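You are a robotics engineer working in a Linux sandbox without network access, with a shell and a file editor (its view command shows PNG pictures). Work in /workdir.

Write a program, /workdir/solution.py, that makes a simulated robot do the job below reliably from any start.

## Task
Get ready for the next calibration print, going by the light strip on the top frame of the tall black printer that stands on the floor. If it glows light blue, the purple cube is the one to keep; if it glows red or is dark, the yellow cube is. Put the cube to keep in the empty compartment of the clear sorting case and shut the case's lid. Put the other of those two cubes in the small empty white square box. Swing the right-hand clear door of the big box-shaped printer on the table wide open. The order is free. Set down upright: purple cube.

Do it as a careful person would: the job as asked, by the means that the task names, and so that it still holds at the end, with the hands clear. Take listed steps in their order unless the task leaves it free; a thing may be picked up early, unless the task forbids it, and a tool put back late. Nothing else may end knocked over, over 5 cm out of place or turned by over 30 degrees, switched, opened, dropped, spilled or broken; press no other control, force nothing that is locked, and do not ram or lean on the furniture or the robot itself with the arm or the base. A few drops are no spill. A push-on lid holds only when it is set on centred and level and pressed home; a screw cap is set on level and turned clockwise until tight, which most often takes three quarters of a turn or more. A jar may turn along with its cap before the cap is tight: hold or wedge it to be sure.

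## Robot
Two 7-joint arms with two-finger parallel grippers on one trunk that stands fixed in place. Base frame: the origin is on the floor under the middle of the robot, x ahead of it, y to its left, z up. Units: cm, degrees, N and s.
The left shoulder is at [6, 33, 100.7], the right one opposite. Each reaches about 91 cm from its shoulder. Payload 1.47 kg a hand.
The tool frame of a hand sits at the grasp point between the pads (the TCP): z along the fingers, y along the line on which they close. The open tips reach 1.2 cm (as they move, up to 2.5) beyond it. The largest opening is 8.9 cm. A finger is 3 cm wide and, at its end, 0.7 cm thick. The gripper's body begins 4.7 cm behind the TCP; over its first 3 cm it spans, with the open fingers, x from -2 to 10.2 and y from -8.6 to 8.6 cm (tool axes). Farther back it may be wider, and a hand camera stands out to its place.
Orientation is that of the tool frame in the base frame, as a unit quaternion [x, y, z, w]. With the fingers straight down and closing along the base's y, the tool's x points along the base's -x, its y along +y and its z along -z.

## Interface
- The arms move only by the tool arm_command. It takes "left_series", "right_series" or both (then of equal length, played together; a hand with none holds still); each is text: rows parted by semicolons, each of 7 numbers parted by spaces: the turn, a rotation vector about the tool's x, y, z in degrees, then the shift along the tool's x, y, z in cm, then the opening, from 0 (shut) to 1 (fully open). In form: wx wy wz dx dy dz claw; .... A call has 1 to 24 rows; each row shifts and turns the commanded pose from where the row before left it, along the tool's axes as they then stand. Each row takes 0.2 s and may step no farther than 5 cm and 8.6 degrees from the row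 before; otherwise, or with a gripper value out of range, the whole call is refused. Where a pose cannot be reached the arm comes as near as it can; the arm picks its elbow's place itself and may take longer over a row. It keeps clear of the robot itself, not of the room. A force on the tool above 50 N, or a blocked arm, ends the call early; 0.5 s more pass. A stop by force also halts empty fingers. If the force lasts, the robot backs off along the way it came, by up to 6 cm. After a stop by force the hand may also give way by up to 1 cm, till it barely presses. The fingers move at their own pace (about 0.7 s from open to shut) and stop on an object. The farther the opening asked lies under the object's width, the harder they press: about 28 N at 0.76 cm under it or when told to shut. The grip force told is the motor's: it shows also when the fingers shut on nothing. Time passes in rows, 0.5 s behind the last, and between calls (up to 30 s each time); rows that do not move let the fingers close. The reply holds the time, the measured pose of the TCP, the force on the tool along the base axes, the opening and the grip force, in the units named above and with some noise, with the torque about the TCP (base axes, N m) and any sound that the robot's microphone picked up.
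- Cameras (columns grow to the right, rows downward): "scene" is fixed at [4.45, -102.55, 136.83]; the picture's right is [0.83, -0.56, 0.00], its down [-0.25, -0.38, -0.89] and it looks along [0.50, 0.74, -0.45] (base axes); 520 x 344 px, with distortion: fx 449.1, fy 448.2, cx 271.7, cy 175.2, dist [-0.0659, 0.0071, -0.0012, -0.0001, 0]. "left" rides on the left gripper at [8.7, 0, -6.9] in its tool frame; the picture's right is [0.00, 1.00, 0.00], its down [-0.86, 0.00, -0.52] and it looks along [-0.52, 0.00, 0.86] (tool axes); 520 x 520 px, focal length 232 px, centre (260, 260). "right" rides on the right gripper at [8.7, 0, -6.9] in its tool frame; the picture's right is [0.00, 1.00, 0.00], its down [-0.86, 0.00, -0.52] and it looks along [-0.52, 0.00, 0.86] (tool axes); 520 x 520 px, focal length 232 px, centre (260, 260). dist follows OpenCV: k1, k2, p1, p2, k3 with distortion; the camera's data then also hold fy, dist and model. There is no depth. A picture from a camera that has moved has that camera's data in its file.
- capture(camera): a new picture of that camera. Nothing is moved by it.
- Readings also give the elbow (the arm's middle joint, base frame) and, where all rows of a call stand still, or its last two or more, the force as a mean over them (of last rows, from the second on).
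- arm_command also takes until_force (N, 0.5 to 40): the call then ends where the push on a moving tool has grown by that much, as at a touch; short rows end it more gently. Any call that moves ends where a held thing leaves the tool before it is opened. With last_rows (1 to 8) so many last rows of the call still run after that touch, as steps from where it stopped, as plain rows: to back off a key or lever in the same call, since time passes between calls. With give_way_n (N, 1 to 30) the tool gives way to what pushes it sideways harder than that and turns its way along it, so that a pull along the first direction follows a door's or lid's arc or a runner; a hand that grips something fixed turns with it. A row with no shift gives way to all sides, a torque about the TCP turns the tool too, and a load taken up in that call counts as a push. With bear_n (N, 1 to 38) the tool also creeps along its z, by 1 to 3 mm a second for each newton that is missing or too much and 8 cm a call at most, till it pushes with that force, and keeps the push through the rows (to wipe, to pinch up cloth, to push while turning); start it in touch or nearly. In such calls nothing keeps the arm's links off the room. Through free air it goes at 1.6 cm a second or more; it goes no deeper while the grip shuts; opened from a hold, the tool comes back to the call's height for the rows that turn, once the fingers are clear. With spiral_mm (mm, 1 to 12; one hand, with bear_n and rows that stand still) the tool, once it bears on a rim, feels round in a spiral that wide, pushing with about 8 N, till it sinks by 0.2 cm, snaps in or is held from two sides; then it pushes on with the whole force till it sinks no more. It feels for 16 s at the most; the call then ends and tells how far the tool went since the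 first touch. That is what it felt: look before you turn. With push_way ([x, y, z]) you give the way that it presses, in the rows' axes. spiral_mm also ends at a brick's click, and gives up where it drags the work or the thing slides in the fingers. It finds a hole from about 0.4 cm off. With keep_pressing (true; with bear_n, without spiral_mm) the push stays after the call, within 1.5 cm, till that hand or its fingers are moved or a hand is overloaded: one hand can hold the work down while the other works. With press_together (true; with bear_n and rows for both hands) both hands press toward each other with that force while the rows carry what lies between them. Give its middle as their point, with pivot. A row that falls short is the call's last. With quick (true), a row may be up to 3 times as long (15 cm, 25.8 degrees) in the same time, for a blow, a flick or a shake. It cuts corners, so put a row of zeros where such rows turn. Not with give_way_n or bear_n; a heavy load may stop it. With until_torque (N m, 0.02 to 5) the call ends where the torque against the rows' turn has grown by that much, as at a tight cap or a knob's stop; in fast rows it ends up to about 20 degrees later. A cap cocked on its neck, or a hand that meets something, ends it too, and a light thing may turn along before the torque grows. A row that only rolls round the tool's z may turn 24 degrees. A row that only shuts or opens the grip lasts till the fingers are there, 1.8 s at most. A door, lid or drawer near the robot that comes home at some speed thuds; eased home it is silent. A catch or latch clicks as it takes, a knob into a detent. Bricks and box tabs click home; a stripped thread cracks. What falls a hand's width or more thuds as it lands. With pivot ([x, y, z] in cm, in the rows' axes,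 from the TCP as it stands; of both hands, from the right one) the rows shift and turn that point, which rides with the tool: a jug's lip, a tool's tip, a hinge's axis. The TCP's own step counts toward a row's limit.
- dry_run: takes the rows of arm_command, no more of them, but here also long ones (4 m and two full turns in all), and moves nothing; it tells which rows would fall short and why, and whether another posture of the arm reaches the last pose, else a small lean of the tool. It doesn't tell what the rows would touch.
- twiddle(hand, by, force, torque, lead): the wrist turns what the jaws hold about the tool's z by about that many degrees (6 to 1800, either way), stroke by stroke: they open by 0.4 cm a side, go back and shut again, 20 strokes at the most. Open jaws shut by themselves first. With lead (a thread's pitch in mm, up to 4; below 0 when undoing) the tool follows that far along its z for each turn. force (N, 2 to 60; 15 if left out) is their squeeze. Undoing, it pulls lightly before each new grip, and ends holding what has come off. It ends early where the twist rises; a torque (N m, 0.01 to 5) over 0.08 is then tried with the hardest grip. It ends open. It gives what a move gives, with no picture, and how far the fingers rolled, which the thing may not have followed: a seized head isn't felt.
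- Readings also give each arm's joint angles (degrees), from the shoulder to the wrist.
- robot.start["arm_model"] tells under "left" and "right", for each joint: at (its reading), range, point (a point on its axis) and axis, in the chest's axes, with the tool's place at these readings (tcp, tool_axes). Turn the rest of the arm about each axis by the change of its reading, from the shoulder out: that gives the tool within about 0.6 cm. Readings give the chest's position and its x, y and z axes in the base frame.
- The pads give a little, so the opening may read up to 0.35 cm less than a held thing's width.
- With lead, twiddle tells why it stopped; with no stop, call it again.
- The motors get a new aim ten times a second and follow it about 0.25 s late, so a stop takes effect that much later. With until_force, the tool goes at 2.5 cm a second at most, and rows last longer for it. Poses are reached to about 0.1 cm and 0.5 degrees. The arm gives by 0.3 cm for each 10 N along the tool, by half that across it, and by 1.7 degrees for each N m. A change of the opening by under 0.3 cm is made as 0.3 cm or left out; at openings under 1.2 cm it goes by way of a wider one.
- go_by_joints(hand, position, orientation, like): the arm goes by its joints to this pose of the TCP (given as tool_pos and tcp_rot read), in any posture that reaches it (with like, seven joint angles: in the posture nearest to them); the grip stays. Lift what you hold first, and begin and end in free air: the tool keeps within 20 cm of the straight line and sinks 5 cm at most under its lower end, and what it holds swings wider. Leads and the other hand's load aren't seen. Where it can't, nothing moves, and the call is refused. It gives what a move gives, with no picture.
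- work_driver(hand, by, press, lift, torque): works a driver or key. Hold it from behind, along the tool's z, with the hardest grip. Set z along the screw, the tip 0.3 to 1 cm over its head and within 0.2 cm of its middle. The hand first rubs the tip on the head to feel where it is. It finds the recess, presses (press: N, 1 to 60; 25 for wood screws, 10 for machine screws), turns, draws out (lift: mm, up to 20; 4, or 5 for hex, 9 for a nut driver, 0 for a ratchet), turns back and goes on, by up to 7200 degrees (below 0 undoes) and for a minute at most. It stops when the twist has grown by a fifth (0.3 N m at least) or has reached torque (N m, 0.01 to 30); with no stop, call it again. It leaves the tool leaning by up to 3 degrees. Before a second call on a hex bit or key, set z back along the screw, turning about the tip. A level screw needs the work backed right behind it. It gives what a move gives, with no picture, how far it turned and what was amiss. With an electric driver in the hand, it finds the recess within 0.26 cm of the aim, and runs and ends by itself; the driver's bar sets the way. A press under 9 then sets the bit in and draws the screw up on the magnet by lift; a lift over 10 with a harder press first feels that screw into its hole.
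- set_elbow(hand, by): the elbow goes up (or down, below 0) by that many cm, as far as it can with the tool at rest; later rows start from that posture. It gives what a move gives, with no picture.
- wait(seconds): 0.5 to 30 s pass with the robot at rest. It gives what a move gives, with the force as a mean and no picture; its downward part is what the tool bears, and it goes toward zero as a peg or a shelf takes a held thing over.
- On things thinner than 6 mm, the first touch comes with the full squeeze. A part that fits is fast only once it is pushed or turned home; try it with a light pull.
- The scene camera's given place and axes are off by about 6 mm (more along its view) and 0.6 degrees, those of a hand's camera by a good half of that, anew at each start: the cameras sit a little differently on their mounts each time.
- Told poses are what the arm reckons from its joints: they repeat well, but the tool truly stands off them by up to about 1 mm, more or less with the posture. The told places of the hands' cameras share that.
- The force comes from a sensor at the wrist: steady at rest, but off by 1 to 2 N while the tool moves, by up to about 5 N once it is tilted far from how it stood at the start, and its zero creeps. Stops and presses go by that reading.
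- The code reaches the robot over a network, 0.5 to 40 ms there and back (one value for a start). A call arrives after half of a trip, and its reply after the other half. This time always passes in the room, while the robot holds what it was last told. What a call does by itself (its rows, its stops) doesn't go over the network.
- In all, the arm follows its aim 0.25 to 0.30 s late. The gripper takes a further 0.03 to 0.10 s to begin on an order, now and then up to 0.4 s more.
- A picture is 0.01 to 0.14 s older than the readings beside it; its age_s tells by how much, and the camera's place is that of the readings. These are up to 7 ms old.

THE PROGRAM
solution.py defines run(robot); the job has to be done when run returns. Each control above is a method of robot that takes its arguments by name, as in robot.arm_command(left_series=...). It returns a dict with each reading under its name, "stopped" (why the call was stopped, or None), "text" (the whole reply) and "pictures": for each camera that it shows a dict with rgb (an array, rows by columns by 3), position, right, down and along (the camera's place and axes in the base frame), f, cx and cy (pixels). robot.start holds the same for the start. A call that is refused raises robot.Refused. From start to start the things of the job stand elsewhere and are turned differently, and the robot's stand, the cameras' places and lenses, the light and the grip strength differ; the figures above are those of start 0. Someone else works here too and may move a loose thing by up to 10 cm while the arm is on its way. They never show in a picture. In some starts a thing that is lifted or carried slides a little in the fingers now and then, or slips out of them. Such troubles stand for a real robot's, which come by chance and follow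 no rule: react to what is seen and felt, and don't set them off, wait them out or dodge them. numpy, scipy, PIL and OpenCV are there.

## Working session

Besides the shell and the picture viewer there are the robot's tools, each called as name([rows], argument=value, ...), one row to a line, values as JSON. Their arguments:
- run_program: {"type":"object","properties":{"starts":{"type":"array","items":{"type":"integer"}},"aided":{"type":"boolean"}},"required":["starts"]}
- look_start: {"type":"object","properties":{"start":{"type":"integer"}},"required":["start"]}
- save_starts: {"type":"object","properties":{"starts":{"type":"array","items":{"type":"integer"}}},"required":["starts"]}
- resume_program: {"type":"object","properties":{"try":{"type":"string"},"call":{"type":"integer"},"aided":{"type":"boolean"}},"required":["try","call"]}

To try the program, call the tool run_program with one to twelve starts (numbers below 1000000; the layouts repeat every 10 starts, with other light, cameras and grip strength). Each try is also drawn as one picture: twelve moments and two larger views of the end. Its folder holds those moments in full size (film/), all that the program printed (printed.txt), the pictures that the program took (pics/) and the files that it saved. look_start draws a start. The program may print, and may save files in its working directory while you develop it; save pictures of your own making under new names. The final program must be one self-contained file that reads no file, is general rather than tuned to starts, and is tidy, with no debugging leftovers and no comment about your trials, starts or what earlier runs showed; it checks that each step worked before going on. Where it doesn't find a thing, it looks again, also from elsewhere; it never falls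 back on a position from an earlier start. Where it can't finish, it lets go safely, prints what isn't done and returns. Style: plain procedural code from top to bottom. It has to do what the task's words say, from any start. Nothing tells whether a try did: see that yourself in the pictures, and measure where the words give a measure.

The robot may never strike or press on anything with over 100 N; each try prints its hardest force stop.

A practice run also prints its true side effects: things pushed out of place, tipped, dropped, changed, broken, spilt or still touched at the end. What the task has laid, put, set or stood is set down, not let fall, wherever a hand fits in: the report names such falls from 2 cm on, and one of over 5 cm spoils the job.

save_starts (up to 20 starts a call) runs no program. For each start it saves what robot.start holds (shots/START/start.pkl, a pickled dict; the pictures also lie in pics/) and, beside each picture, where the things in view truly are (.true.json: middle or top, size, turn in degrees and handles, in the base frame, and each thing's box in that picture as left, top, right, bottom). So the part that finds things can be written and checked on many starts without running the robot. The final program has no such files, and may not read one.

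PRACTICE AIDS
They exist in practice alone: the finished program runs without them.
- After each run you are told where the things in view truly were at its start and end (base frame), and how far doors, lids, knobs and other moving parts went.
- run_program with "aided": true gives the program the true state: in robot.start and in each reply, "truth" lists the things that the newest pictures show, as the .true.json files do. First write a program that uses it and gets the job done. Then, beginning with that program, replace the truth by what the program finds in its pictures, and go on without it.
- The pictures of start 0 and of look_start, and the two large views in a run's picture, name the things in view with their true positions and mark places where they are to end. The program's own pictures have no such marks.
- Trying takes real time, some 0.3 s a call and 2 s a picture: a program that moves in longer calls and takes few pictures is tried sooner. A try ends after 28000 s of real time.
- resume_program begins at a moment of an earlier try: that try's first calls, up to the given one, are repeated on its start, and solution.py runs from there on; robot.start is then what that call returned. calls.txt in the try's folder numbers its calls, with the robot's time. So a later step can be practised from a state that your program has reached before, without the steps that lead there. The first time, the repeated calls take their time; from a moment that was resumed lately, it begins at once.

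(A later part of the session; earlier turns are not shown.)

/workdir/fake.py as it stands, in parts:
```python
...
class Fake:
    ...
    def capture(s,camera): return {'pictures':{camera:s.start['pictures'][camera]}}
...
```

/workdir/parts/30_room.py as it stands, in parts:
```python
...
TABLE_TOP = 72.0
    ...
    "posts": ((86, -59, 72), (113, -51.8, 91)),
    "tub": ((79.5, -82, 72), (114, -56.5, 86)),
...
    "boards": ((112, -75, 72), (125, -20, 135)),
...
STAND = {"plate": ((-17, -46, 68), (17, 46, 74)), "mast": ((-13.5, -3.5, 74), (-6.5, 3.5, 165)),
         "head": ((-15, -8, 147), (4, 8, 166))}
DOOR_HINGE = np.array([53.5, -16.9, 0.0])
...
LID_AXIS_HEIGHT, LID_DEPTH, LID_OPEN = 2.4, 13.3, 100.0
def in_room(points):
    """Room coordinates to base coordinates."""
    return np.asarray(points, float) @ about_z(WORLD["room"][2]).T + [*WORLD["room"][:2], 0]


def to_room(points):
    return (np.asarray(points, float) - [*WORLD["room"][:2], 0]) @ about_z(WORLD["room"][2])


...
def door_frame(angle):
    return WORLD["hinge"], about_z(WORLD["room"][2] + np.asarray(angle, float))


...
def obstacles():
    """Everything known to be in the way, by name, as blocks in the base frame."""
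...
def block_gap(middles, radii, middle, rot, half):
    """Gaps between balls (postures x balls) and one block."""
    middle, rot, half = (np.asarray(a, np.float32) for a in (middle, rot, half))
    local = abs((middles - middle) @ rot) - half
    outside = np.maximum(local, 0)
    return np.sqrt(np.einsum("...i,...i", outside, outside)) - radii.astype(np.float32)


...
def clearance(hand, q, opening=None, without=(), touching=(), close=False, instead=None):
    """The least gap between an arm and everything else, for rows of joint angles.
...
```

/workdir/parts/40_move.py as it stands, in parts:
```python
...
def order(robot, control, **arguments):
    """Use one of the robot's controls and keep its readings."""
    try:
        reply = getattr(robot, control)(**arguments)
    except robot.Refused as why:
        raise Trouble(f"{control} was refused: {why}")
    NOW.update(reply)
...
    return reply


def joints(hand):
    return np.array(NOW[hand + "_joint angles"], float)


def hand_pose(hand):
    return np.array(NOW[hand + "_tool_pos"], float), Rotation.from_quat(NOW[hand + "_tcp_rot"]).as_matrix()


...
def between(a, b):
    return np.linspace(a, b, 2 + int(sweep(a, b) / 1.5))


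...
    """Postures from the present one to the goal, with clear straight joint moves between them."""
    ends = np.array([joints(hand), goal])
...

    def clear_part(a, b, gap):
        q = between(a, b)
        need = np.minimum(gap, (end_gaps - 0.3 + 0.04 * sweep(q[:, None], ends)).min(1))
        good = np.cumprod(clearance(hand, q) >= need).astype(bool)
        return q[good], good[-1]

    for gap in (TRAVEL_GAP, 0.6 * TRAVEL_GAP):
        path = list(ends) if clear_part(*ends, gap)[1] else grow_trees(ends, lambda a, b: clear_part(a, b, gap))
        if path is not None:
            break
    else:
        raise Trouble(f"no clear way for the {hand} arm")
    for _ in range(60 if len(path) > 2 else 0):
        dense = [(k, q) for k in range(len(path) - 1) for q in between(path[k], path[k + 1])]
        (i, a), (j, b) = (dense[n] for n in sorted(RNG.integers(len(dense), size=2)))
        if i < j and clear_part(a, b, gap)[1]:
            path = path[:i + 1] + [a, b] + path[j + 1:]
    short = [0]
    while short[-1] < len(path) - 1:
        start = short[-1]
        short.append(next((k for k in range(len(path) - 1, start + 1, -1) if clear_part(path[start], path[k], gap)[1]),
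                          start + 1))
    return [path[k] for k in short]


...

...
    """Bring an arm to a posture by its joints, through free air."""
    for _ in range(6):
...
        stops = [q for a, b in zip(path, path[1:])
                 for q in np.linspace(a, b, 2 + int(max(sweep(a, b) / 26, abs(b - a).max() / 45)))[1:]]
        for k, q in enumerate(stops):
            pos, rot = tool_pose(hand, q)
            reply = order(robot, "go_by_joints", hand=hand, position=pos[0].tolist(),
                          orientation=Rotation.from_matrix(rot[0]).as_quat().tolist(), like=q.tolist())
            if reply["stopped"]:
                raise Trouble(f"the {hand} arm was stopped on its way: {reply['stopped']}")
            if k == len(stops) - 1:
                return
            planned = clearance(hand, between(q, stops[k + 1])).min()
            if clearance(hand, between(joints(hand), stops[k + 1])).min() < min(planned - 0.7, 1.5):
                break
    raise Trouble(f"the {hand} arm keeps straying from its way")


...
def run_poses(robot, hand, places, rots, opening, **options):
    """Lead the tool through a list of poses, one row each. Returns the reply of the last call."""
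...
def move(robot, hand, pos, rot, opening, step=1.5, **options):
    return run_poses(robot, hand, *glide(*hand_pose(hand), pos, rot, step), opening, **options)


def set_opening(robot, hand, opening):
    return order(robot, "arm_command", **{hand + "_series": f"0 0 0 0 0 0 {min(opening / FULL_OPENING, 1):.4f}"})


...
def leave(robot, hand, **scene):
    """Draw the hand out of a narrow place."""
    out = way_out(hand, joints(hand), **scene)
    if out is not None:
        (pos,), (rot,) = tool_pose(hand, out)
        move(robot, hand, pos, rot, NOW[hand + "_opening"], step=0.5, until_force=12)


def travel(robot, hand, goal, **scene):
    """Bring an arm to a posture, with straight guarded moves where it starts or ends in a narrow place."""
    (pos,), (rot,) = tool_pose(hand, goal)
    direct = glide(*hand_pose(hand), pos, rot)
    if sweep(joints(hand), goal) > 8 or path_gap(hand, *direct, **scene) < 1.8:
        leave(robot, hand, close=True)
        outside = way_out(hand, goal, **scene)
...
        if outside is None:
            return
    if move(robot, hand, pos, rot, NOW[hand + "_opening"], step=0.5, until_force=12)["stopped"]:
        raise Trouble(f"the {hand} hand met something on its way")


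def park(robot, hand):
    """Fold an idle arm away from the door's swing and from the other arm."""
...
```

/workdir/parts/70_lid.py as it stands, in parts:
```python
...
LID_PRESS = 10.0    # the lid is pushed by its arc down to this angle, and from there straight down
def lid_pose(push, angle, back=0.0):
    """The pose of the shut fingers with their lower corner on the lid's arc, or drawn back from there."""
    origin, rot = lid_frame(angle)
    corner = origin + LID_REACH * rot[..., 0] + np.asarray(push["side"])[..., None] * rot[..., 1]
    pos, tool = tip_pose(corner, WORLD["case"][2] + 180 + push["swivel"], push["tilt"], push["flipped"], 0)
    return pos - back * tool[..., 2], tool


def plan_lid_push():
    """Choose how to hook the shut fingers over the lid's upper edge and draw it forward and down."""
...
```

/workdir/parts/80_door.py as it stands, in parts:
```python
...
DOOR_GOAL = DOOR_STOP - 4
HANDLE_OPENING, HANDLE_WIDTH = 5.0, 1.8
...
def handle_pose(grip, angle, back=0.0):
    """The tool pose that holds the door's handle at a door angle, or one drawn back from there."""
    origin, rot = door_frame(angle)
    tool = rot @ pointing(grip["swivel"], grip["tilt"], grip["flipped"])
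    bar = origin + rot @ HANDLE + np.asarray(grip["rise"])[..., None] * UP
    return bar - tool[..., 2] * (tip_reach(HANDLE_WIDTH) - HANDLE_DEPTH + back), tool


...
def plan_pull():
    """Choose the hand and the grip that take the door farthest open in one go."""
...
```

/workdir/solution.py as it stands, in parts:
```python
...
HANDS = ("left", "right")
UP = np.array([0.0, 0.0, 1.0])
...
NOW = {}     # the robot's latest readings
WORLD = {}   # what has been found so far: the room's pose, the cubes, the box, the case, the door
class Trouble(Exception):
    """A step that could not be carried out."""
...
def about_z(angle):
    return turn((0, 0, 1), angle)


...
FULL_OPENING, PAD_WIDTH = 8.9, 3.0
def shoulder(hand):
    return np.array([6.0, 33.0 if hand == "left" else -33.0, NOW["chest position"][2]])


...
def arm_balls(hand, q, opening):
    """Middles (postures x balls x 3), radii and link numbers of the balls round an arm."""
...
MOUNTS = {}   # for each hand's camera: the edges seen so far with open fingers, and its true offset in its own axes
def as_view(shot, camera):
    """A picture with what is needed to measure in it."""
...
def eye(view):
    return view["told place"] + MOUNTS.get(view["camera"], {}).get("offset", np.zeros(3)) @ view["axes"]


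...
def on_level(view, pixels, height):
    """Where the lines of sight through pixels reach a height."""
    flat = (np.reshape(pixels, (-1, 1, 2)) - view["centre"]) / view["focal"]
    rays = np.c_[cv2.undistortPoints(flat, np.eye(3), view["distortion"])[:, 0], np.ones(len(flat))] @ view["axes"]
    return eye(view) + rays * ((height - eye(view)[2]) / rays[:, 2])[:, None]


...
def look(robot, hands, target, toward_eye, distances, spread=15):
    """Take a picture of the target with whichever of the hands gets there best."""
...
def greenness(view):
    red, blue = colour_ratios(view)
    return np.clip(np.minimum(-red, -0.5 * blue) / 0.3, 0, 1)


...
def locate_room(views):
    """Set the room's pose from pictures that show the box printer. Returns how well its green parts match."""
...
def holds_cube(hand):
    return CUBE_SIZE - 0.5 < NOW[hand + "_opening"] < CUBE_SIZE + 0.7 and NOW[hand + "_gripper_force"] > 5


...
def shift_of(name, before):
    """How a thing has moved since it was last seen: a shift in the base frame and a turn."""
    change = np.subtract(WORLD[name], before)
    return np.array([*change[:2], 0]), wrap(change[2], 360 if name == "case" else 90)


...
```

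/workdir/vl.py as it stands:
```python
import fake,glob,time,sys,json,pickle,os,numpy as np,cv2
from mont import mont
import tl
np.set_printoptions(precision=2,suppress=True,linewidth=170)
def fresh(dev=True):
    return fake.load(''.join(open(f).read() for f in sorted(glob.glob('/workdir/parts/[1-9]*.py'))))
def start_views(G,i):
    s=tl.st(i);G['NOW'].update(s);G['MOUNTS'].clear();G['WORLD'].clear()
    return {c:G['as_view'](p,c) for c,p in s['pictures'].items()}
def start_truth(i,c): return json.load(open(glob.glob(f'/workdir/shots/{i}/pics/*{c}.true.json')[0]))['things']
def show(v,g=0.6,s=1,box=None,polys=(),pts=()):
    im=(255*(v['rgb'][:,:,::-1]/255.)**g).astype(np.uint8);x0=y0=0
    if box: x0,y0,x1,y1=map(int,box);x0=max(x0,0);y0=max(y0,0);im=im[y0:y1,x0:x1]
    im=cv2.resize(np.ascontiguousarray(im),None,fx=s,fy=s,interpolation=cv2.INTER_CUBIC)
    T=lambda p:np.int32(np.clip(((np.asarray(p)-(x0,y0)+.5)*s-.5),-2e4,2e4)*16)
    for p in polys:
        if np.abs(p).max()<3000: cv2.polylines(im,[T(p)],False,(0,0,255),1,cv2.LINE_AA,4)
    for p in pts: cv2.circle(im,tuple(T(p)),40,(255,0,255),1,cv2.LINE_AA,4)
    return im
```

```bash
cd /workdir && python - <<'EOF'
import re
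p='parts/40_move.py';s=open(p).read()
s=s.replace("def plan_path(hand, goal, **scene):","def plan_path(hand, goal):")
s=s.replace("end_gaps = clearance(hand, ends, **scene)","end_gaps = clearance(hand, ends)")
s=s.replace("np.cumprod(clearance(hand, q, **scene) >= need)","np.cumprod(clearance(hand, q) >= need)")
s=s.replace("def swing_arm(robot, hand, goal, **scene):","def swing_arm(robot, hand, goal):")
s=s.replace("path = plan_path(hand, goal, **scene)","path = plan_path(hand, goal)")
s=s.replace("between(q, stops[k + 1]), **scene)","between(q, stops[k + 1]))").replace("between(joints(hand), stops[k + 1]), **scene)","between(joints(hand), stops[k + 1]))")
s=s.replace("swing_arm(robot, hand, goal if outside is None else outside, **scene)","swing_arm(robot, hand, goal if outside is None else outside)")
s=s.replace('''    NOW.update(reply)
    return reply
''','''    NOW.update(reply)
    NOW["clicks"] = NOW.get("clicks", 0) + ("click" in reply["text"])
    return reply
''')
open(p,'w').write(s)
p='parts/30_room.py';s=open(p).read()
s=s.replace('"tub": ((79.5, -82, 72), (114, -56.5, 86)),','"tub": ((79.5, -82, 72), (114, -56.5, 86)),\n    "bag in the tub": ((80, -80, 72), (98, -60, 91)),')
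open(p,'w').write(s)
EOF
cat >> parts/70_lid.py <<'EOF'


def press_lid(robot, push):
    """Press the lowered lid home. Returns the height at which it then bears, over that of a shut lid."""
    hand, (pos, rot), clicks = push["hand"], lid_pose(push, 0.0), NOW["clicks"]
    for depth, force in ((0.4, 3), (0.2, 20), (0.6, 30), (1.0, 38)):
        touched = move(robot, hand, pos - depth * UP, rot, 0, step=0.08, until_force=force)["stopped"]
        height = hand_pose(hand)[0][2] - pos[2]
        if NOW["clicks"] > clicks or (force == 3 and (height < 0.3 or not touched)):
            break
    return height


def shut_lid(robot, cube):
    """Draw the lid down and press it until it clicks."""
    felt_shut = 0
    for _ in range(5):
        push = plan_lid_push()
        if push is None:
            raise Trouble("the lid can't be reached")
        hand, before, clicks = push["hand"], WORLD["case"], NOW["clicks"]
        leave(robot, hand, close=True)
        set_opening(robot, hand, 0)
        travel(robot, hand, push["outside"], close=True)
        if not note_things(picture(robot, hand)) & {"case", cube}:
            note_things(picture(robot, "scene"))
        shift, turned = shift_of("case", before)
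        if np.linalg.norm(shift) > 1 or abs(turned) > 6:
            continue
        arc = lid_pose(push, np.linspace(push["start"], LID_PRESS, 40)[1:])
        if not (move(robot, hand, *lid_pose(push, push["start"]), 0, step=0.4, until_force=3)["stopped"]
                or run_poses(robot, hand, *arc, 0, until_force=10)["stopped"]):
            height = press_lid(robot, push)
            felt_shut += -0.1 < height < 0.35
            if felt_shut == 2 or (NOW["clicks"] > clicks and height < 0.45):
                WORLD["lid"] = 0.0
        pos, rot = hand_pose(hand)
        move(robot, hand, pos + 3 * UP - 2 * rot[:, 2], rot, 0, step=0.5, until_force=10)
        if WORLD["lid"] == 0:
            return
        search(robot, "case")
    raise Trouble("the lid would not click shut")
EOF
cat >> parts/80_door.py <<'EOF'


def holds_handle(hand):
    return abs(NOW[hand + "_opening"] - HANDLE_WIDTH) < 0.5


def pull_door(robot, grip):
    """Grip the handle and lead it round the hinge, giving way to what the wrist feels. Ends with the hand drawn back."""
    hand = grip["hand"]
    set_opening(robot, hand, HANDLE_OPENING)
    blocked = move(robot, hand, *handle_pose(grip, WORLD["door"]), HANDLE_OPENING, step=0.4, until_force=5)["stopped"]
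    unloaded = np.array(NOW[hand + "_contact_force"]) @ door_frame(WORLD["door"])[1]
    if not blocked:
        order(robot, "arm_command", **{hand + "_series": "; ".join(["0 0 0 0 0 0 0"] * 6)}, give_way_n=4)
    while not blocked and holds_handle(hand) and WORLD["door"] < grip["end"]:
        start = WORLD["door"]
        angles = np.linspace(start, min(start + np.clip(2 * start, 2, 10), grip["end"]), 6)
        places, rots = map(np.array, zip(*[handle_pose(grip, angle) for angle in angles]))
        frames = door_frame(angles)[1]
        push = np.array(NOW[hand + "_contact_force"]) @ frames[0] - unloaded
        offset = (hand_pose(hand)[0] - places[0]) @ frames[0] + DOOR_YIELD * push
        print('    door', start, 'push', push, 'offset', offset)
        blocked = run_poses(robot, hand, (places + frames @ offset)[1:], rots[1:], 0)["stopped"]
        WORLD["door"] = start if blocked else angles[-1]
    held = holds_handle(hand)
    set_opening(robot, hand, HANDLE_OPENING)
    pos, rot = hand_pose(hand)
    move(robot, hand, pos - 4 * rot[:, 2], rot, HANDLE_OPENING, step=0.5, until_force=8)
    return held


def open_door(robot):
    """Swing the door open, in as many pulls as the arms' reach calls for."""
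    for _ in range(6):
        grip = plan_pull()
        if grip is None:
            break
        hand = grip["hand"]
        park(robot, HANDS[1 - HANDS.index(hand)])
        leave(robot, hand, close=True)
        set_opening(robot, hand, FULL_OPENING if clearance(hand, grip["outside"], FULL_OPENING)[0] > 2 else HANDLE_OPENING)
        travel(robot, hand, grip["outside"], close=True)
        find_handle(picture(robot, hand))
        pull_door(robot, grip)
        find_handle(picture(robot, hand))
        leave(robot, hand, close=True)
        if WORLD["door"] > DOOR_GOAL - 6:
            return
    raise Trouble(f"the door stands at about {WORLD['door']:.0f} degrees")
EOF
sed -i 's/^HANDLE_DEPTH = 1.5 .*/&\nDOOR_YIELD = np.array([0, 0.01, 0.01])   # cm given for each N: along the swing, along the door, upward/' parts/80_door.py
cat > parts/90_run.py <<'EOF'


# ---------------------------------------------------------------- the job

def let_go(robot):
    """Set down what a hand still holds, open the fingers and draw the hands out of narrow places."""
    for hand in HANDS:
        try:
            pos, rot = hand_pose(hand)
            if holds_cube(hand) and pos[2] < TABLE_TOP + 12:
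                move(robot, hand, pos - 8 * UP, rot, 0, step=0.2, until_force=3)
            if NOW[hand + "_gripper_force"] > 5:
                set_opening(robot, hand, NOW[hand + "_opening"] + 1.5)
            leave(robot, hand, close=True)
        except Trouble as why:
            print(f"The {hand} hand may not be clear: {why}")


def attempt(robot, step, *arguments):
    """Run one step of the job. Returns why it failed, or None."""
    try:
        step(robot, *arguments)
    except Trouble as why:
        let_go(robot)
        return str(why)
    return None


def sort_cubes(robot):
    """Put both cubes away and shut the case. Returns what is left undone, with the reasons."""
    why = attempt(robot, read_strip) or attempt(robot, survey)
    if why:
        return [f"the cubes and the lid: {why}"]
    keep, other = ("purple", "yellow") if WORLD["strip"] == "light blue" else ("yellow", "purple")
    print(f"The light strip is {WORLD['strip']}, so the {keep} cube is the one to keep.")
    failed = {}
    for name, target in 2 * [(other, "box"), (keep, "case")]:
        failed[name] = attempt(robot, put_cube, name, target)
    undone = [f"putting the {name} cube away: {why}" for name, why in failed.items() if why]
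    why = "the cube to keep is not in the case" if failed[keep] else attempt(robot, shut_lid, keep)
    return undone + [f"shutting the lid: {why}"] * bool(why)


def run(robot):
    NOW.update(robot.start, clicks=0)
    WORLD.update(door=0.0, lid=LID_OPEN)
    why = attempt(robot, find_room)
    if why:
        print(f"Nothing is done: {why}")
        return
    undone = sort_cubes(robot)
    why = attempt(robot, open_door)
    for text in undone + [f"opening the door: {why}"] * bool(why):
        print(f"Not done: {text}")
    if not undone and not why:
        print("The job is done.")
EOF
cat > parts/56_find.py <<'EOF'


def find_room(robot):
    """Find the room from the first pictures, or from more pictures taken with the hands turned."""
    views = [as_view(shot, camera) for camera, shot in robot.start["pictures"].items()]
    for roll in (35, -70, None):
        if locate_room(views) > 1.5:
            WORLD.update({"hinge": in_room(DOOR_HINGE), "first views": views})
            return
        for hand in HANDS if roll else ():
            pos, rot = hand_pose(hand)
            move(robot, hand, pos, rot @ about_z(roll), FULL_OPENING, until_force=8)
            views.append(picture(robot, hand))
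    raise Trouble("the box printer was not found")
EOF
cat > parts/dev.py <<'EOF'
import time as _time, pickle as _pk
np.set_printoptions(precision=2,suppress=True,linewidth=170)
_order=order
def order(robot,control,**a):
    h=a.get('hand') or ('left' if 'left_series' in a else 'right')
    r=_order(robot,control,**a)
    x=''
    if control=='go_by_joints': x='err %.1f gap %.1f'%(abs(joints(h)-a['like']).max(),clearance(h,joints(h))[0])
    if control=='arm_command': x='rows %d %s'%(a[h+'_series'].count(';')+1,{k:v for k,v in a.items() if 'series' not in k} or '')
    extra=[l for l in r['text'].split('\n') if not any(l.startswith(k) for k in('time','left_','right_','chest','left joints','right joints'))]
    print('  t=%.1f'%NOW['time'],control[:3],h[0],np.array(NOW[h+'_tool_pos']),' '.join('%d'%v for v in joints(h)),'F',NOW[h+'_contact_force'],'o',NOW[h+'_opening'],'g',NOW[h+'_gripper_force'],x,(r['stopped'] or '')[11:85],[e for e in extra if e and not e.startswith('stopped')] or '')
    return r
def why_gap(hand,q,opening=None,without=(),touching=(),close=False,instead=None):
    opening = NOW[hand + "_opening"] if opening is None else opening
    m,r,l=arm_balls(hand,q,opening);out=[]
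    credit=close*np.interp(l,[6,7,8,9],[0,.8,1.5,1.7])
    for name,b in {**obstacles(),**(instead or {})}.items():
        if name in without: continue
        g=block_gap(m,r,*b)[0];use=(l>(1 if name in STAND else 0))&((l<9)|(name not in touching))
        k=np.where(use,g+credit,99).argmin();out.append((round(float(g[k]+credit[k]),1),name,'L%d'%l[k],'raw %.1f'%g[k]))
    return sorted(out)[:3]
_LOG=[]
def picture(robot,camera):
    import sys
    r=robot.capture(camera=camera);p=r['pictures'][camera]
    d={'shot':p,'camera':camera,'truth':r.get('truth'),'now':{k:v for k,v in NOW.items() if k not in('pictures','truth','arm_model')},
       'world':{k:v for k,v in WORLD.items() if 'views' not in k},'who':[f.f_code.co_name for f in (sys._getframe(1),sys._getframe(2))],
       'offsets':{k:m['offset'] for k,m in MOUNTS.items()}}
    v=as_view(p,camera);v['truth']=r.get('truth')
    d['offsets']={k:m['offset'] for k,m in MOUNTS.items()}
    _LOG.append(1)
    if not hasattr(robot,'G'): _pk.dump(d,open('shot%02d.pkl'%len(_LOG),'wb'))
    print('  picture',len(_LOG),camera,d['who'])
    return v
def _traced(f):
    def g(*a,**k):
        t=_time.process_time();r=f(*a,**k)
        x={k:(np.round(v,2) if not isinstance(v,str) else v) for k,v in r.items() if k not in('above','outside','final','gaps','bend')} if isinstance(r,dict) else r
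        if isinstance(r,dict) and 'gaps' in r: x['gap']=r['gaps'].min().round(2)
        print('>>',f.__name__,[b for b in a if isinstance(b,str)],str(x).replace('np.float64','').replace('array',''),'%.1fs'%(_time.process_time()-t));return r
    return g
for _n in ('plan_transfer','replan_carry','plan_lid_push','plan_pull','attempt','locate_room','press_lid','take_cube','pull_door'): globals()[_n]=_traced(globals()[_n])
EOF
cat > parts/stub.py <<'EOF'
def name_of(t):
    n=t['name']
    if n=='test cube': return 'purple' if t['size'][2]>2.05 else 'yellow'
    return {'mould box':'box','sorting case lid':'case'}.get(n)
def note_things(p,held=None):
    seen=set()
    for t in p.get('truth') or []:
        n=name_of(t)
        if n==held and n and 'tool' in p:
            pos,rot=p['tool'];print('   held',(np.array(t['centre'])-pos)@rot,'tilt',t['tilt'])
        if not n or n==held: continue
        new=(*t['pivot'][:2],np.degrees(np.arctan2(t['axis'][1],t['axis'][0]))+90) if n=='case' else (*t['centre'][:2],t['yaw'])
        if n in WORLD and np.hypot(*np.subtract(new,WORLD[n])[:2])>0.15: print('   MOVED',n,np.array(WORLD[n]),'->',np.array(new),t.get('tilt'),t['centre'][2])
        WORLD[n]=new;seen.add(n)
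    if 'green' not in WORLD and 'tool' in p:
        m=np.uint8(greenness(p)>0.8);n,l,S,C=cv2.connectedComponentsWithStats(m)
        for k in range(1,n):
            X=on_level(p,C[k],73)[0];R=to_room(X)
            if S[k,4]>20 and 54<R[0]<95 and -48<R[1]<-21.5 and S[k,4]<3*(2*232/np.linalg.norm(X-eye(p)))**2: WORLD['green']=(X[0],X[1],0.);print('   green',R)
    print('   seen',seen)
    return seen
def search(robot,name):
    print('SEARCH',name)
    for t in ([70,-37,72],[80,-38,72],[62,-45,72]):
        if name in note_things(look(robot,HANDS,in_room(t),about_z(WORLD['room'][2])@[-0.4,-0.2,1],(26,36))): return
    raise Trouble('lost '+name)
def find_handle(v): pass
def read_strip(robot):
    look(robot,HANDS,in_room([13.4,-65,91]),about_z(WORLD['room'][2])@[-0.8,0.5,0.6],(25,35))
    WORLD['strip']='light blue'
def survey(robot):
    for t in robot.start['truth']:
        note_things({'truth':[t]}) if name_of(t) else 0
    WORLD['compartment']=2.43
    d=[np.linalg.norm((shoulder(h)-in_room([70,-38,0]))[:2]) for h in HANDS]
    hand=HANDS[int(np.argmin(d))] if WORLD['room'][2]<20 else 'left'
    park(robot,HANDS[1-HANDS.index(hand)])
    note_things(look(robot,[hand],in_room([72,-39,72]),about_z(WORLD['room'][2])@[-0.4,-0.1,1],(28,38)))
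EOF
echo 'cat parts/[1-9]*.py parts/dev.py "$@" > solution.py' > mk.sh; sed -i 's/\[1-8\]/[1-9]/' vl.py; sh mk.sh parts/stub.py; python -c "import ast;ast.parse(open('solution.py').read())"
```

```text
(no output)
```

run_program(starts=[1,2,3], aided=true)

```text
start 1: the program ran to its end; ended at 229 s after 120 calls; force stops 0; side effects: test cube was pushed out of place; picture: runs/011_start1/film.png
truly, at the start (base frame, cm): test cube middle [76.2, -31.6, 73.1], turned -34.0 degrees; sorting case compartment top [72.5, -50.8, 72.3], turned -114.0 degrees; sorting case lid middle [80.4, -51.6, 81.0], turned to 100.0 degrees (shut 0.0, open 170.0); test cube middle [67.7, -25.4, 73.0], turned 6.0 degrees; mould box middle [87.8, -25.6, 73.8], turned 157.0 degrees; cube printer right door middle [59.1, -1.0, 103.7], turned to 0.0 degrees (shut 0.0, open 120.0); cube printer left door middle [59.1, 27.7, 103.7], turned to 0.0 degrees (shut 0.0, open 120.0)
truly, at the end (base frame, cm): test cube middle [72.0, -49.6, 73.4], turned -24.0 degrees; sorting case compartment top [72.7, -50.8, 72.3], turned -114.0 degrees; sorting case lid middle [73.5, -48.4, 74.5], turned to 1.2 degrees (shut 0.0, open 170.0); test cube middle [67.7, -25.4, 73.0], turned 6.0 degrees; mould box middle [87.8, -25.6, 73.8], turned 157.0 degrees; cube printer right door middle [44.1, -23.8, 103.7], turned to 117.6 degrees (shut 0.0, open 120.0); cube printer left door middle [59.1, 27.7, 103.7], turned to 0.0 degrees (shut 0.0, open 120.0); delta printer plug middle [54.0, -66.6, 115.9], turned -150.0 degrees; hanging socket bar middle [55.5, -69.0, 124.5], turned -150.0 degrees
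truly, parts that move: sorting case lid turns from 0 (shut) to 170 (open) degrees: 100 at the start, 0.6 to 100 on the way, 1.2 at the end; cube printer right door turns from 0 (shut) to 120 (open) degrees: 0 at the start, 0 to 117.6 on the way, 117.6 at the end; cube printer left door turns from 0 (shut) to 120 (open) degrees: 0 at the start, 0 to 0 on the way, 0 at the end; cube printer bed slides from -40 (shut) to 340 (open) mm: 0.1 at the start, 0.1 to 0.1 on the way, 0.1 at the end
7  0.49 -0.2 ] offset [-0.16  0.15 -0.01]
  t=202.9 arm r [ 52.21   9.39 106.29] 56 20 7 96 102 -42 98 F [1.2, 2.8, -1.2] o 1.78 g 27.7 rows 5   
    door 6.0 push [ 0.7   2.26 -0.8 ] offset [-0.04  0.2  -0.02]
  t=204.5 arm r [ 47.79   7.92 106.27] 56 7 7 116 93 -32 106 F [1.1, 3.7, -1.1] o 1.78 g 28.1 rows 5   
    door 16.0 push [ 1.29  2.85 -0.7 ] offset [ 0.04  0.28 -0.03]
  t=206.1 arm r [ 43.54   5.64 106.29] 56 -6 7 133 81 -23 114 F [0.3, 2.7, -1.2] o 1.78 g 28.5 rows 5   
    door 26.0 push [ 0.66  1.89 -0.8 ] offset [-0.03  0.34 -0.02]
  t=207.7 arm r [ 39.76   2.62 106.31] 65 -20 -4 149 59 -15 127 F [-0.1, 2.6, -1.7] o 1.78 g 28.5 rows 5   
    door 36.0 push [ 0.66  1.76 -1.3 ] offset [-0.11  0.38 -0.  ]
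  t=209.3 arm r [ 36.67  -0.96 106.26] 66 -35 -10 158 54 -5 120 F [0.8, 2.3, -1.8] o 1.78 g 28.3 rows 5   
    door 46.0 push [ 1.41  0.62 -1.4 ] offset [-0.06  0.38 -0.05]
  t=210.9 arm r [ 34.18  -5.1  106.26] 58 -49 -14 164 48 11 113 F [2.9, 0.6, -1.8] o 1.78 g 27.6 rows 5   
    door 56.0 push [ 1.31 -2.47 -1.4 ] offset [-0.12  0.37 -0.05]
  t=212.4 arm r [ 32.48  -9.54 106.27] 49 -59 -23 165 39 32 106 F [2.3, 0.9, -1.8] o 1.78 g 27.9 rows 5   
    door 66.0 push [ 0.95 -2.14 -1.4 ] offset [-0.1   0.4  -0.04]
  t=214.0 arm r [ 31.6  -14.32 106.25] 46 -61 -35 160 29 51 98 F [1.5, 0.0, 0.8] o 1.78 g 28.5 rows 5   
    door 76.0 push [-0.45 -1.85  1.2 ] offset [-0.17  0.38 -0.04]
  t=215.6 arm r [ 31.55 -19.04 106.26] 47 -58 -47 152 22 66 91 F [1.3, 0.5, -1.1] o 1.78 g 27.5 rows 5   
    door 86.0 push [-0.22 -1.66 -0.7 ] offset [-0.11  0.39 -0.04]
  t=217.2 arm r [ 32.35 -23.82 106.24] 54 -54 -58 140 16 80 83 F [4.7, 1.9, 1.4] o 1.78 g 27.7 rows 5   
    door 96.0 push [ 0.58 -5.28  1.8 ] offset [-0.17  0.34 -0.04]
  t=218.8 arm r [ 33.98 -28.3  106.24] 65 -51 -69 127 11 92 77 F [5.1, 2.1, 1.1] o 1.78 g 27.3 rows 5   
    door 106.0 push [-0.21 -5.88  1.5 ] offset [-0.16  0.29 -0.04]
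  t=220.4 arm r [ 36.33 -32.42 106.24] 80 -50 -80 112 6 105 72 F [3.5, 2.2, 1.8] o 1.78 g 27.6 rows 5   
  t=222.0 arm r [ 36.35 -32.44 106.24] 80 -50 -80 112 6 105 72 F [1.7, -0.5, -2.4] o 5.0 g 0.0 rows 1   
  t=224.3 arm r [ 38.31 -35.3  108.15] 85 -50 -83 103 5 110 72 F [1.7, -0.6, -1.9] o 5.0 g 0.1 rows 9 {'until_force': 8}  
>> pull_door [] True 0.1s
  picture 13 right ['open_door', 'attempt']
  t=228.6 arm r [ 37.04 -37.28 116.71] 85 -48 -80 90 11 121 78 F [1.4, -0.7, -2.5] o 5.0 g 0.1 rows 18 {'until_force': 12}  
>> attempt [] None 4.6s
The job is done.

start 2: the program ran to its end; ended at 236 s after 130 calls; force stops 0; side effects: test cube was pushed out of place; picture: runs/011_start2/film.png
truly, at the start (base frame, cm): test cube middle [58.6, 52.7, 73.1], turned 7.0 degrees; sorting case compartment top [73.0, 43.7, 72.3], turned -69.0 degrees; sorting case lid middle [79.2, 48.7, 81.0], turned to 100.0 degrees (shut 0.0, open 170.0); test cube middle [53.6, 62.7, 73.0], turned -168.0 degrees; mould box middle [69.1, 72.3, 73.8], turned 166.0 degrees; cube printer right door middle [28.3, 69.4, 103.7], turned to 0.0 degrees (shut 0.0, open 120.0); delta printer plug middle [71.1, 19.5, 115.9], turned -105.0 degrees
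truly, at the end (base frame, cm): sorting case lid middle [72.0, 46.0, 74.5], turned to 1.2 degrees (shut 0.0, open 170.0); test cube middle [53.6, 62.7, 73.0], turned -168.0 degrees; mould box middle [69.1, 72.3, 73.8], turned 166.0 degrees; cube printer right door middle [33.2, 42.9, 103.7], turned to 115.3 degrees (shut 0.0, open 120.0); delta printer plug middle [71.1, 19.5, 115.9], turned -105.0 degrees; hanging socket bar middle [73.9, 18.8, 124.5], turned -105.0 degrees; printer manual middle [74.3, -41.7, 95.3], turned -33.0 degrees
truly, parts that move: sorting case lid turns from 0 (shut) to 170 (open) degrees: 100 at the start, 0.5 to 100 on the way, 1.2 at the end; cube printer right door turns from 0 (shut) to 120 (open) degrees: 0 at the start, 0 to 115.3 on the way, 115.3 at the end; cube printer left door turns from 0 (shut) to 120 (open) degrees: 0 at the start, 0 to 0 on the way, 0 at the end; cube printer bed slides from -40 (shut) to 340 (open) mm: 0.1 at the start, 0.1 to 0.1 on the way, 0.1 at the end
.7 gap 3.4  
  t=207.4 go_ l [ 40.36  40.72 123.1 ] -47 -45 58 133 119 -46 75 F [1.1, 0.3, -1.3] o 8.87 g 0.1 err 1.5 gap 6.4  
  t=208.9 go_ l [ 51.99  32.36 125.14] -44 -46 52 137 87 -10 38 F [0.8, 0.0, -1.0] o 8.87 g 0.1 err 0.5 gap 6.4  
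  t=210.3 go_ l [ 52.96  24.92 114.4 ] -38 -46 45 140 52 23 5 F [0.7, -0.6, -0.3] o 8.87 g 0.1 err 2.9 gap 6.4  
  t=211.8 go_ l [ 41.26  28.72 101.78] -35 -48 39 144 22 60 -32 F [0.3, -0.1, -0.3] o 8.87 g 0.1 err 0.7 gap 3.4  
  t=213.0 go_ l [29.43 33.1  98.88] -33 -50 47 145 1 84 -49 F [0.5, 0.3, -0.7] o 8.87 g 0.1 err 0.7 gap 4.1  
  t=214.3 go_ l [ 19.56  37.71 106.  ] -28 -49 53 146 -20 109 -62 F [0.9, 0.7, -1.2] o 8.87 g 0.1 err 3.3 gap 4.4  
  picture 14 left ['open_door', 'attempt']
  t=215.5 arm l [ 19.55  37.71 106.  ] -29 -49 53 146 -20 109 -62 F [0.8, 0.8, -1.3] o 4.99 g 0.0 rows 1   
  t=218.2 arm l [ 17.57  41.04 104.65] -25 -54 48 154 -22 106 -64 F [1.0, 0.8, -1.2] o 4.99 g 0.1 rows 11 {'until_force': 5}  
  t=220.4 arm l [ 17.66  41.06 104.64] -25 -54 48 154 -22 105 -64 F [3.6, 2.6, -1.5] o 1.77 g 22.6 rows 6 {'give_way_n': 4}  
    door 75.39999999999999 push [ 0.22 -3.15 -0.3 ] offset [ 0.04 -0.12 -0.  ]
  t=221.9 arm l [ 20.89  37.63 104.64] -41 -40 59 141 -18 111 -54 F [2.1, 2.7, 2.7] o 1.77 g 22.6 rows 5   
    door 85.39999999999999 push [ 0.5  -2.08  3.9 ] offset [ 0.05 -0.08  0.04]
  t=223.5 arm l [ 24.68  34.76 104.64] -61 -30 74 128 -14 118 -44 F [-1.6, -1.4, -0.9] o 1.77 g 23.4 rows 5   
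    door 95.39999999999999 push [0.17 3.37 0.3 ] offset [0.02 0.04 0.  ]
  t=225.0 arm l [ 28.9   32.63 104.65] -87 -29 94 114 -9 124 -41 F [-1.1, -0.6, -0.8] o 1.77 g 22.9 rows 5   
    door 105.39999999999999 push [0.49 2.33 0.4 ] offset [0.02 0.07 0.01]
  t=226.6 arm l [ 33.4   31.24 104.66] -108 -39 104 99 -2 131 -44 F [-1.0, -1.4, -1.0] o 1.77 g 22.8 rows 5   
    door 115.39999999999999 push [0.3  2.92 0.2 ] offset [0.06 0.15 0.02]
  t=228.2 arm l [ 33.69  31.18 104.66] -109 -40 104 98 -2 131 -44 F [0.4, -1.5, -0.7] o 1.77 g 23.2 rows 5   
  t=229.3 arm l [ 33.67  31.26 104.68] -109 -40 104 99 -2 131 -44 F [0.9, 1.3, -1.1] o 5.05 g 0.2 rows 1   
  t=231.7 arm l [ 37.22  30.03 105.95] -117 -45 108 86 -1 136 -47 F [0.7, 1.3, -1.2] o 5.05 g 0.0 rows 9 {'until_force': 8}  
>> pull_door [] True 0.0s
  picture 15 left ['open_door', 'attempt']
  t=235.7 arm l [ 36.08  23.8  111.26] -115 -45 107 75 0 149 -46 F [1.1, 1.4, -1.2] o 5.05 g 0.1 rows 17 {'until_force': 12}  
>> attempt [] None 6.0s
The job is done.

start 3: the program ran to its end; ended at 264 s after 142 calls; force stops 0; side effects: test cube was pushed out of place; picture: runs/011_start3/film.png
truly, at the start (base frame, cm): test cube middle [68.0, -37.9, 73.1], turned 52.0 degrees; sorting case compartment top [57.5, -55.8, 72.3], turned -114.0 degrees; sorting case lid middle [65.4, -56.6, 81.0], turned to 100.0 degrees (shut 0.0, open 170.0); test cube middle [68.9, -31.7, 73.0], turned -29.0 degrees; mould box middle [77.2, -37.2, 73.8], turned 20.0 degrees; cube printer right door middle [44.1, -5.9, 103.7], turned to 0.0 degrees (shut 0.0, open 120.0); cube printer left door middle [44.1, 22.7, 103.7], turned to 0.0 degrees (shut 0.0, open 120.0); delta printer plug middle [39.0,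 -71.6, 115.9], turned -150.0 degrees; hanging socket bar middle [40.5, -74.0, 124.5], turned -150.0 degrees
truly, at the end (base frame, cm): test cube middle [56.5, -55.3, 73.4], turned 65.0 degrees; sorting case compartment top [57.5, -55.8, 72.3], turned -114.0 degrees; sorting case lid middle [58.3, -53.4, 74.5], turned to 1.2 degrees (shut 0.0, open 170.0); test cube middle [68.9, -31.7, 73.0], turned -29.0 degrees; mould box middle [77.2, -37.2, 73.8], turned 20.0 degrees; cube printer right door middle [28.7, -27.9, 103.7], turned to 114.0 degrees (shut 0.0, open 120.0); cube printer left door middle [44.1, 22.7, 103.7], turned to 0.0 degrees (shut 0.0, open 120.0); delta printer plug middle [39.0, -71.6, 115.9], turned -150.0 degrees; hanging socket bar middle [40.5, -74.0, 124.5], turned -150.0 degrees
truly, parts that move: sorting case lid turns from 0 (shut) to 170 (open) degrees: 100 at the start, 0.7 to 100 on the way, 1.2 at the end; cube printer right door turns from 0 (shut) to 120 (open) degrees: 0 at the start, 0 to 114 on the way, 114 at the end; cube printer left door turns from 0 (shut) to 120 (open) degrees: 0 at the start, 0 to 0 on the way, 0 at the end; cube printer print head slides from 0 (shut) to 360 (open) mm: -0 at the start, -0 to -0 on the way, -0 at the end; cube printer bed slides from -40 (shut) to 340 (open) mm: 0.1 at the start, 0.1 to 0.1 on the way, 0.1 at the end
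0.8] o 8.84 g 0.0 err 0.4 gap 4.1  
  t=235.5 go_ r [ 18.77 -18.87 142.48] 81 -78 4 130 129 -27 49 F [0.4, -0.1, 1.2] o 8.84 g 0.0 err 0.8 gap 5.5  
  t=236.9 go_ r [ 20.34 -22.43 148.92] 64 -83 -2 136 106 1 64 F [0.3, -0.6, 0.9] o 8.84 g 0.0 err 1.4 gap 6.6  
  t=238.2 go_ r [ 17.85 -22.13 147.64] 49 -86 -8 142 86 28 74 F [0.3, -0.5, 0.9] o 8.84 g 0.1 err 0.8 gap 6.8  
  t=239.5 go_ r [ 16.43 -19.61 137.73] 32 -90 -15 148 64 57 86 F [0.4, -0.4, 1.1] o 8.84 g 0.2 err 1.5 gap 3.9  
  t=241.0 go_ r [ 15.78 -20.37 122.06] 1 -87 -21 152 50 96 88 F [-0.1, -0.6, 0.8] o 8.84 g 0.1 err 17.0 gap 3.6  
  t=242.3 go_ r [ 16.42 -21.45 110.5 ] 11 -89 -19 158 28 96 110 F [-0.5, -0.4, 0.9] o 8.84 g 0.0 err 6.1 gap 3.8  
  picture 14 right ['open_door', 'attempt']
  t=243.5 arm r [ 16.42 -21.45 110.51] 11 -89 -19 158 28 96 110 F [-0.4, -0.4, 0.9] o 4.96 g 0.0 rows 1   
  t=246.3 arm r [ 16.71 -18.28 107.84] 10 -92 -14 164 33 92 109 F [-0.4, -0.3, 0.6] o 4.96 g 0.1 rows 11 {'until_force': 5}  
  t=248.4 arm r [ 16.78 -18.31 107.92] 10 -91 -14 164 33 92 109 F [2.9, -0.7, 1.0] o 1.77 g 24.9 rows 6 {'give_way_n': 4}  
    door 75.39999999999999 push [ 0.46 -3.29  0.4 ] offset [ 0.07 -0.09 -0.02]
  t=250.0 arm r [ 16.56 -23.01 107.9 ] 14 -84 -27 158 23 98 99 F [-2.0, 0.4, 1.3] o 1.77 g 25.3 rows 5   
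    door 85.39999999999999 push [0.62 1.72 0.7 ] offset [ 0.06  0.01 -0.03]
  t=251.7 arm r [ 17.17 -27.73 107.89] 22 -76 -37 151 14 103 91 F [-0.4, 0.8, 1.2] o 1.77 g 24.5 rows 5   
    door 95.39999999999999 push [1.23 0.02 0.6 ] offset [ 0.01  0.03 -0.04]
  t=253.3 arm r [ 18.56 -32.19 107.88] 33 -69 -45 141 7 109 83 F [-2.6, 0.0, 1.2] o 1.77 g 24.7 rows 5   
    door 105.39999999999999 push [1.07 2.2  0.6 ] offset [ 0.05  0.1  -0.05]
  t=254.8 arm r [ 20.74 -36.37 107.87] 44 -64 -54 131 1 115 76 F [-2.4, -0.9, 1.1] o 1.77 g 24.7 rows 5   
    door 115.39999999999999 push [0.6  2.24 0.5 ] offset [ 0.05  0.13 -0.06]
  t=256.4 arm r [ 20.88 -36.59 107.88] 44 -64 -54 131 1 115 75 F [-0.1, 0.2, 0.8] o 1.77 g 24.7 rows 5   
  t=257.5 arm r [ 20.86 -36.62 107.89] 44 -63 -54 131 1 115 75 F [-0.7, -0.5, 0.9] o 5.03 g 0.0 rows 1   
  t=259.9 arm r [ 22.67 -39.06 110.44] 49 -60 -56 122 1 119 75 F [-0.4, -0.2, 1.0] o 5.03 g 0.1 rows 9 {'until_force': 8}  
>> pull_door [] True 0.0s
  picture 15 right ['open_door', 'attempt']
  t=264.1 arm r [ 24.65 -41.78 118.77] 57 -53 -57 101 6 129 79 F [-0.3, -0.6, 0.7] o 5.03 g 0.0 rows 18 {'until_force': 12}  
>> attempt [] None 8.2s
The job is done.
```

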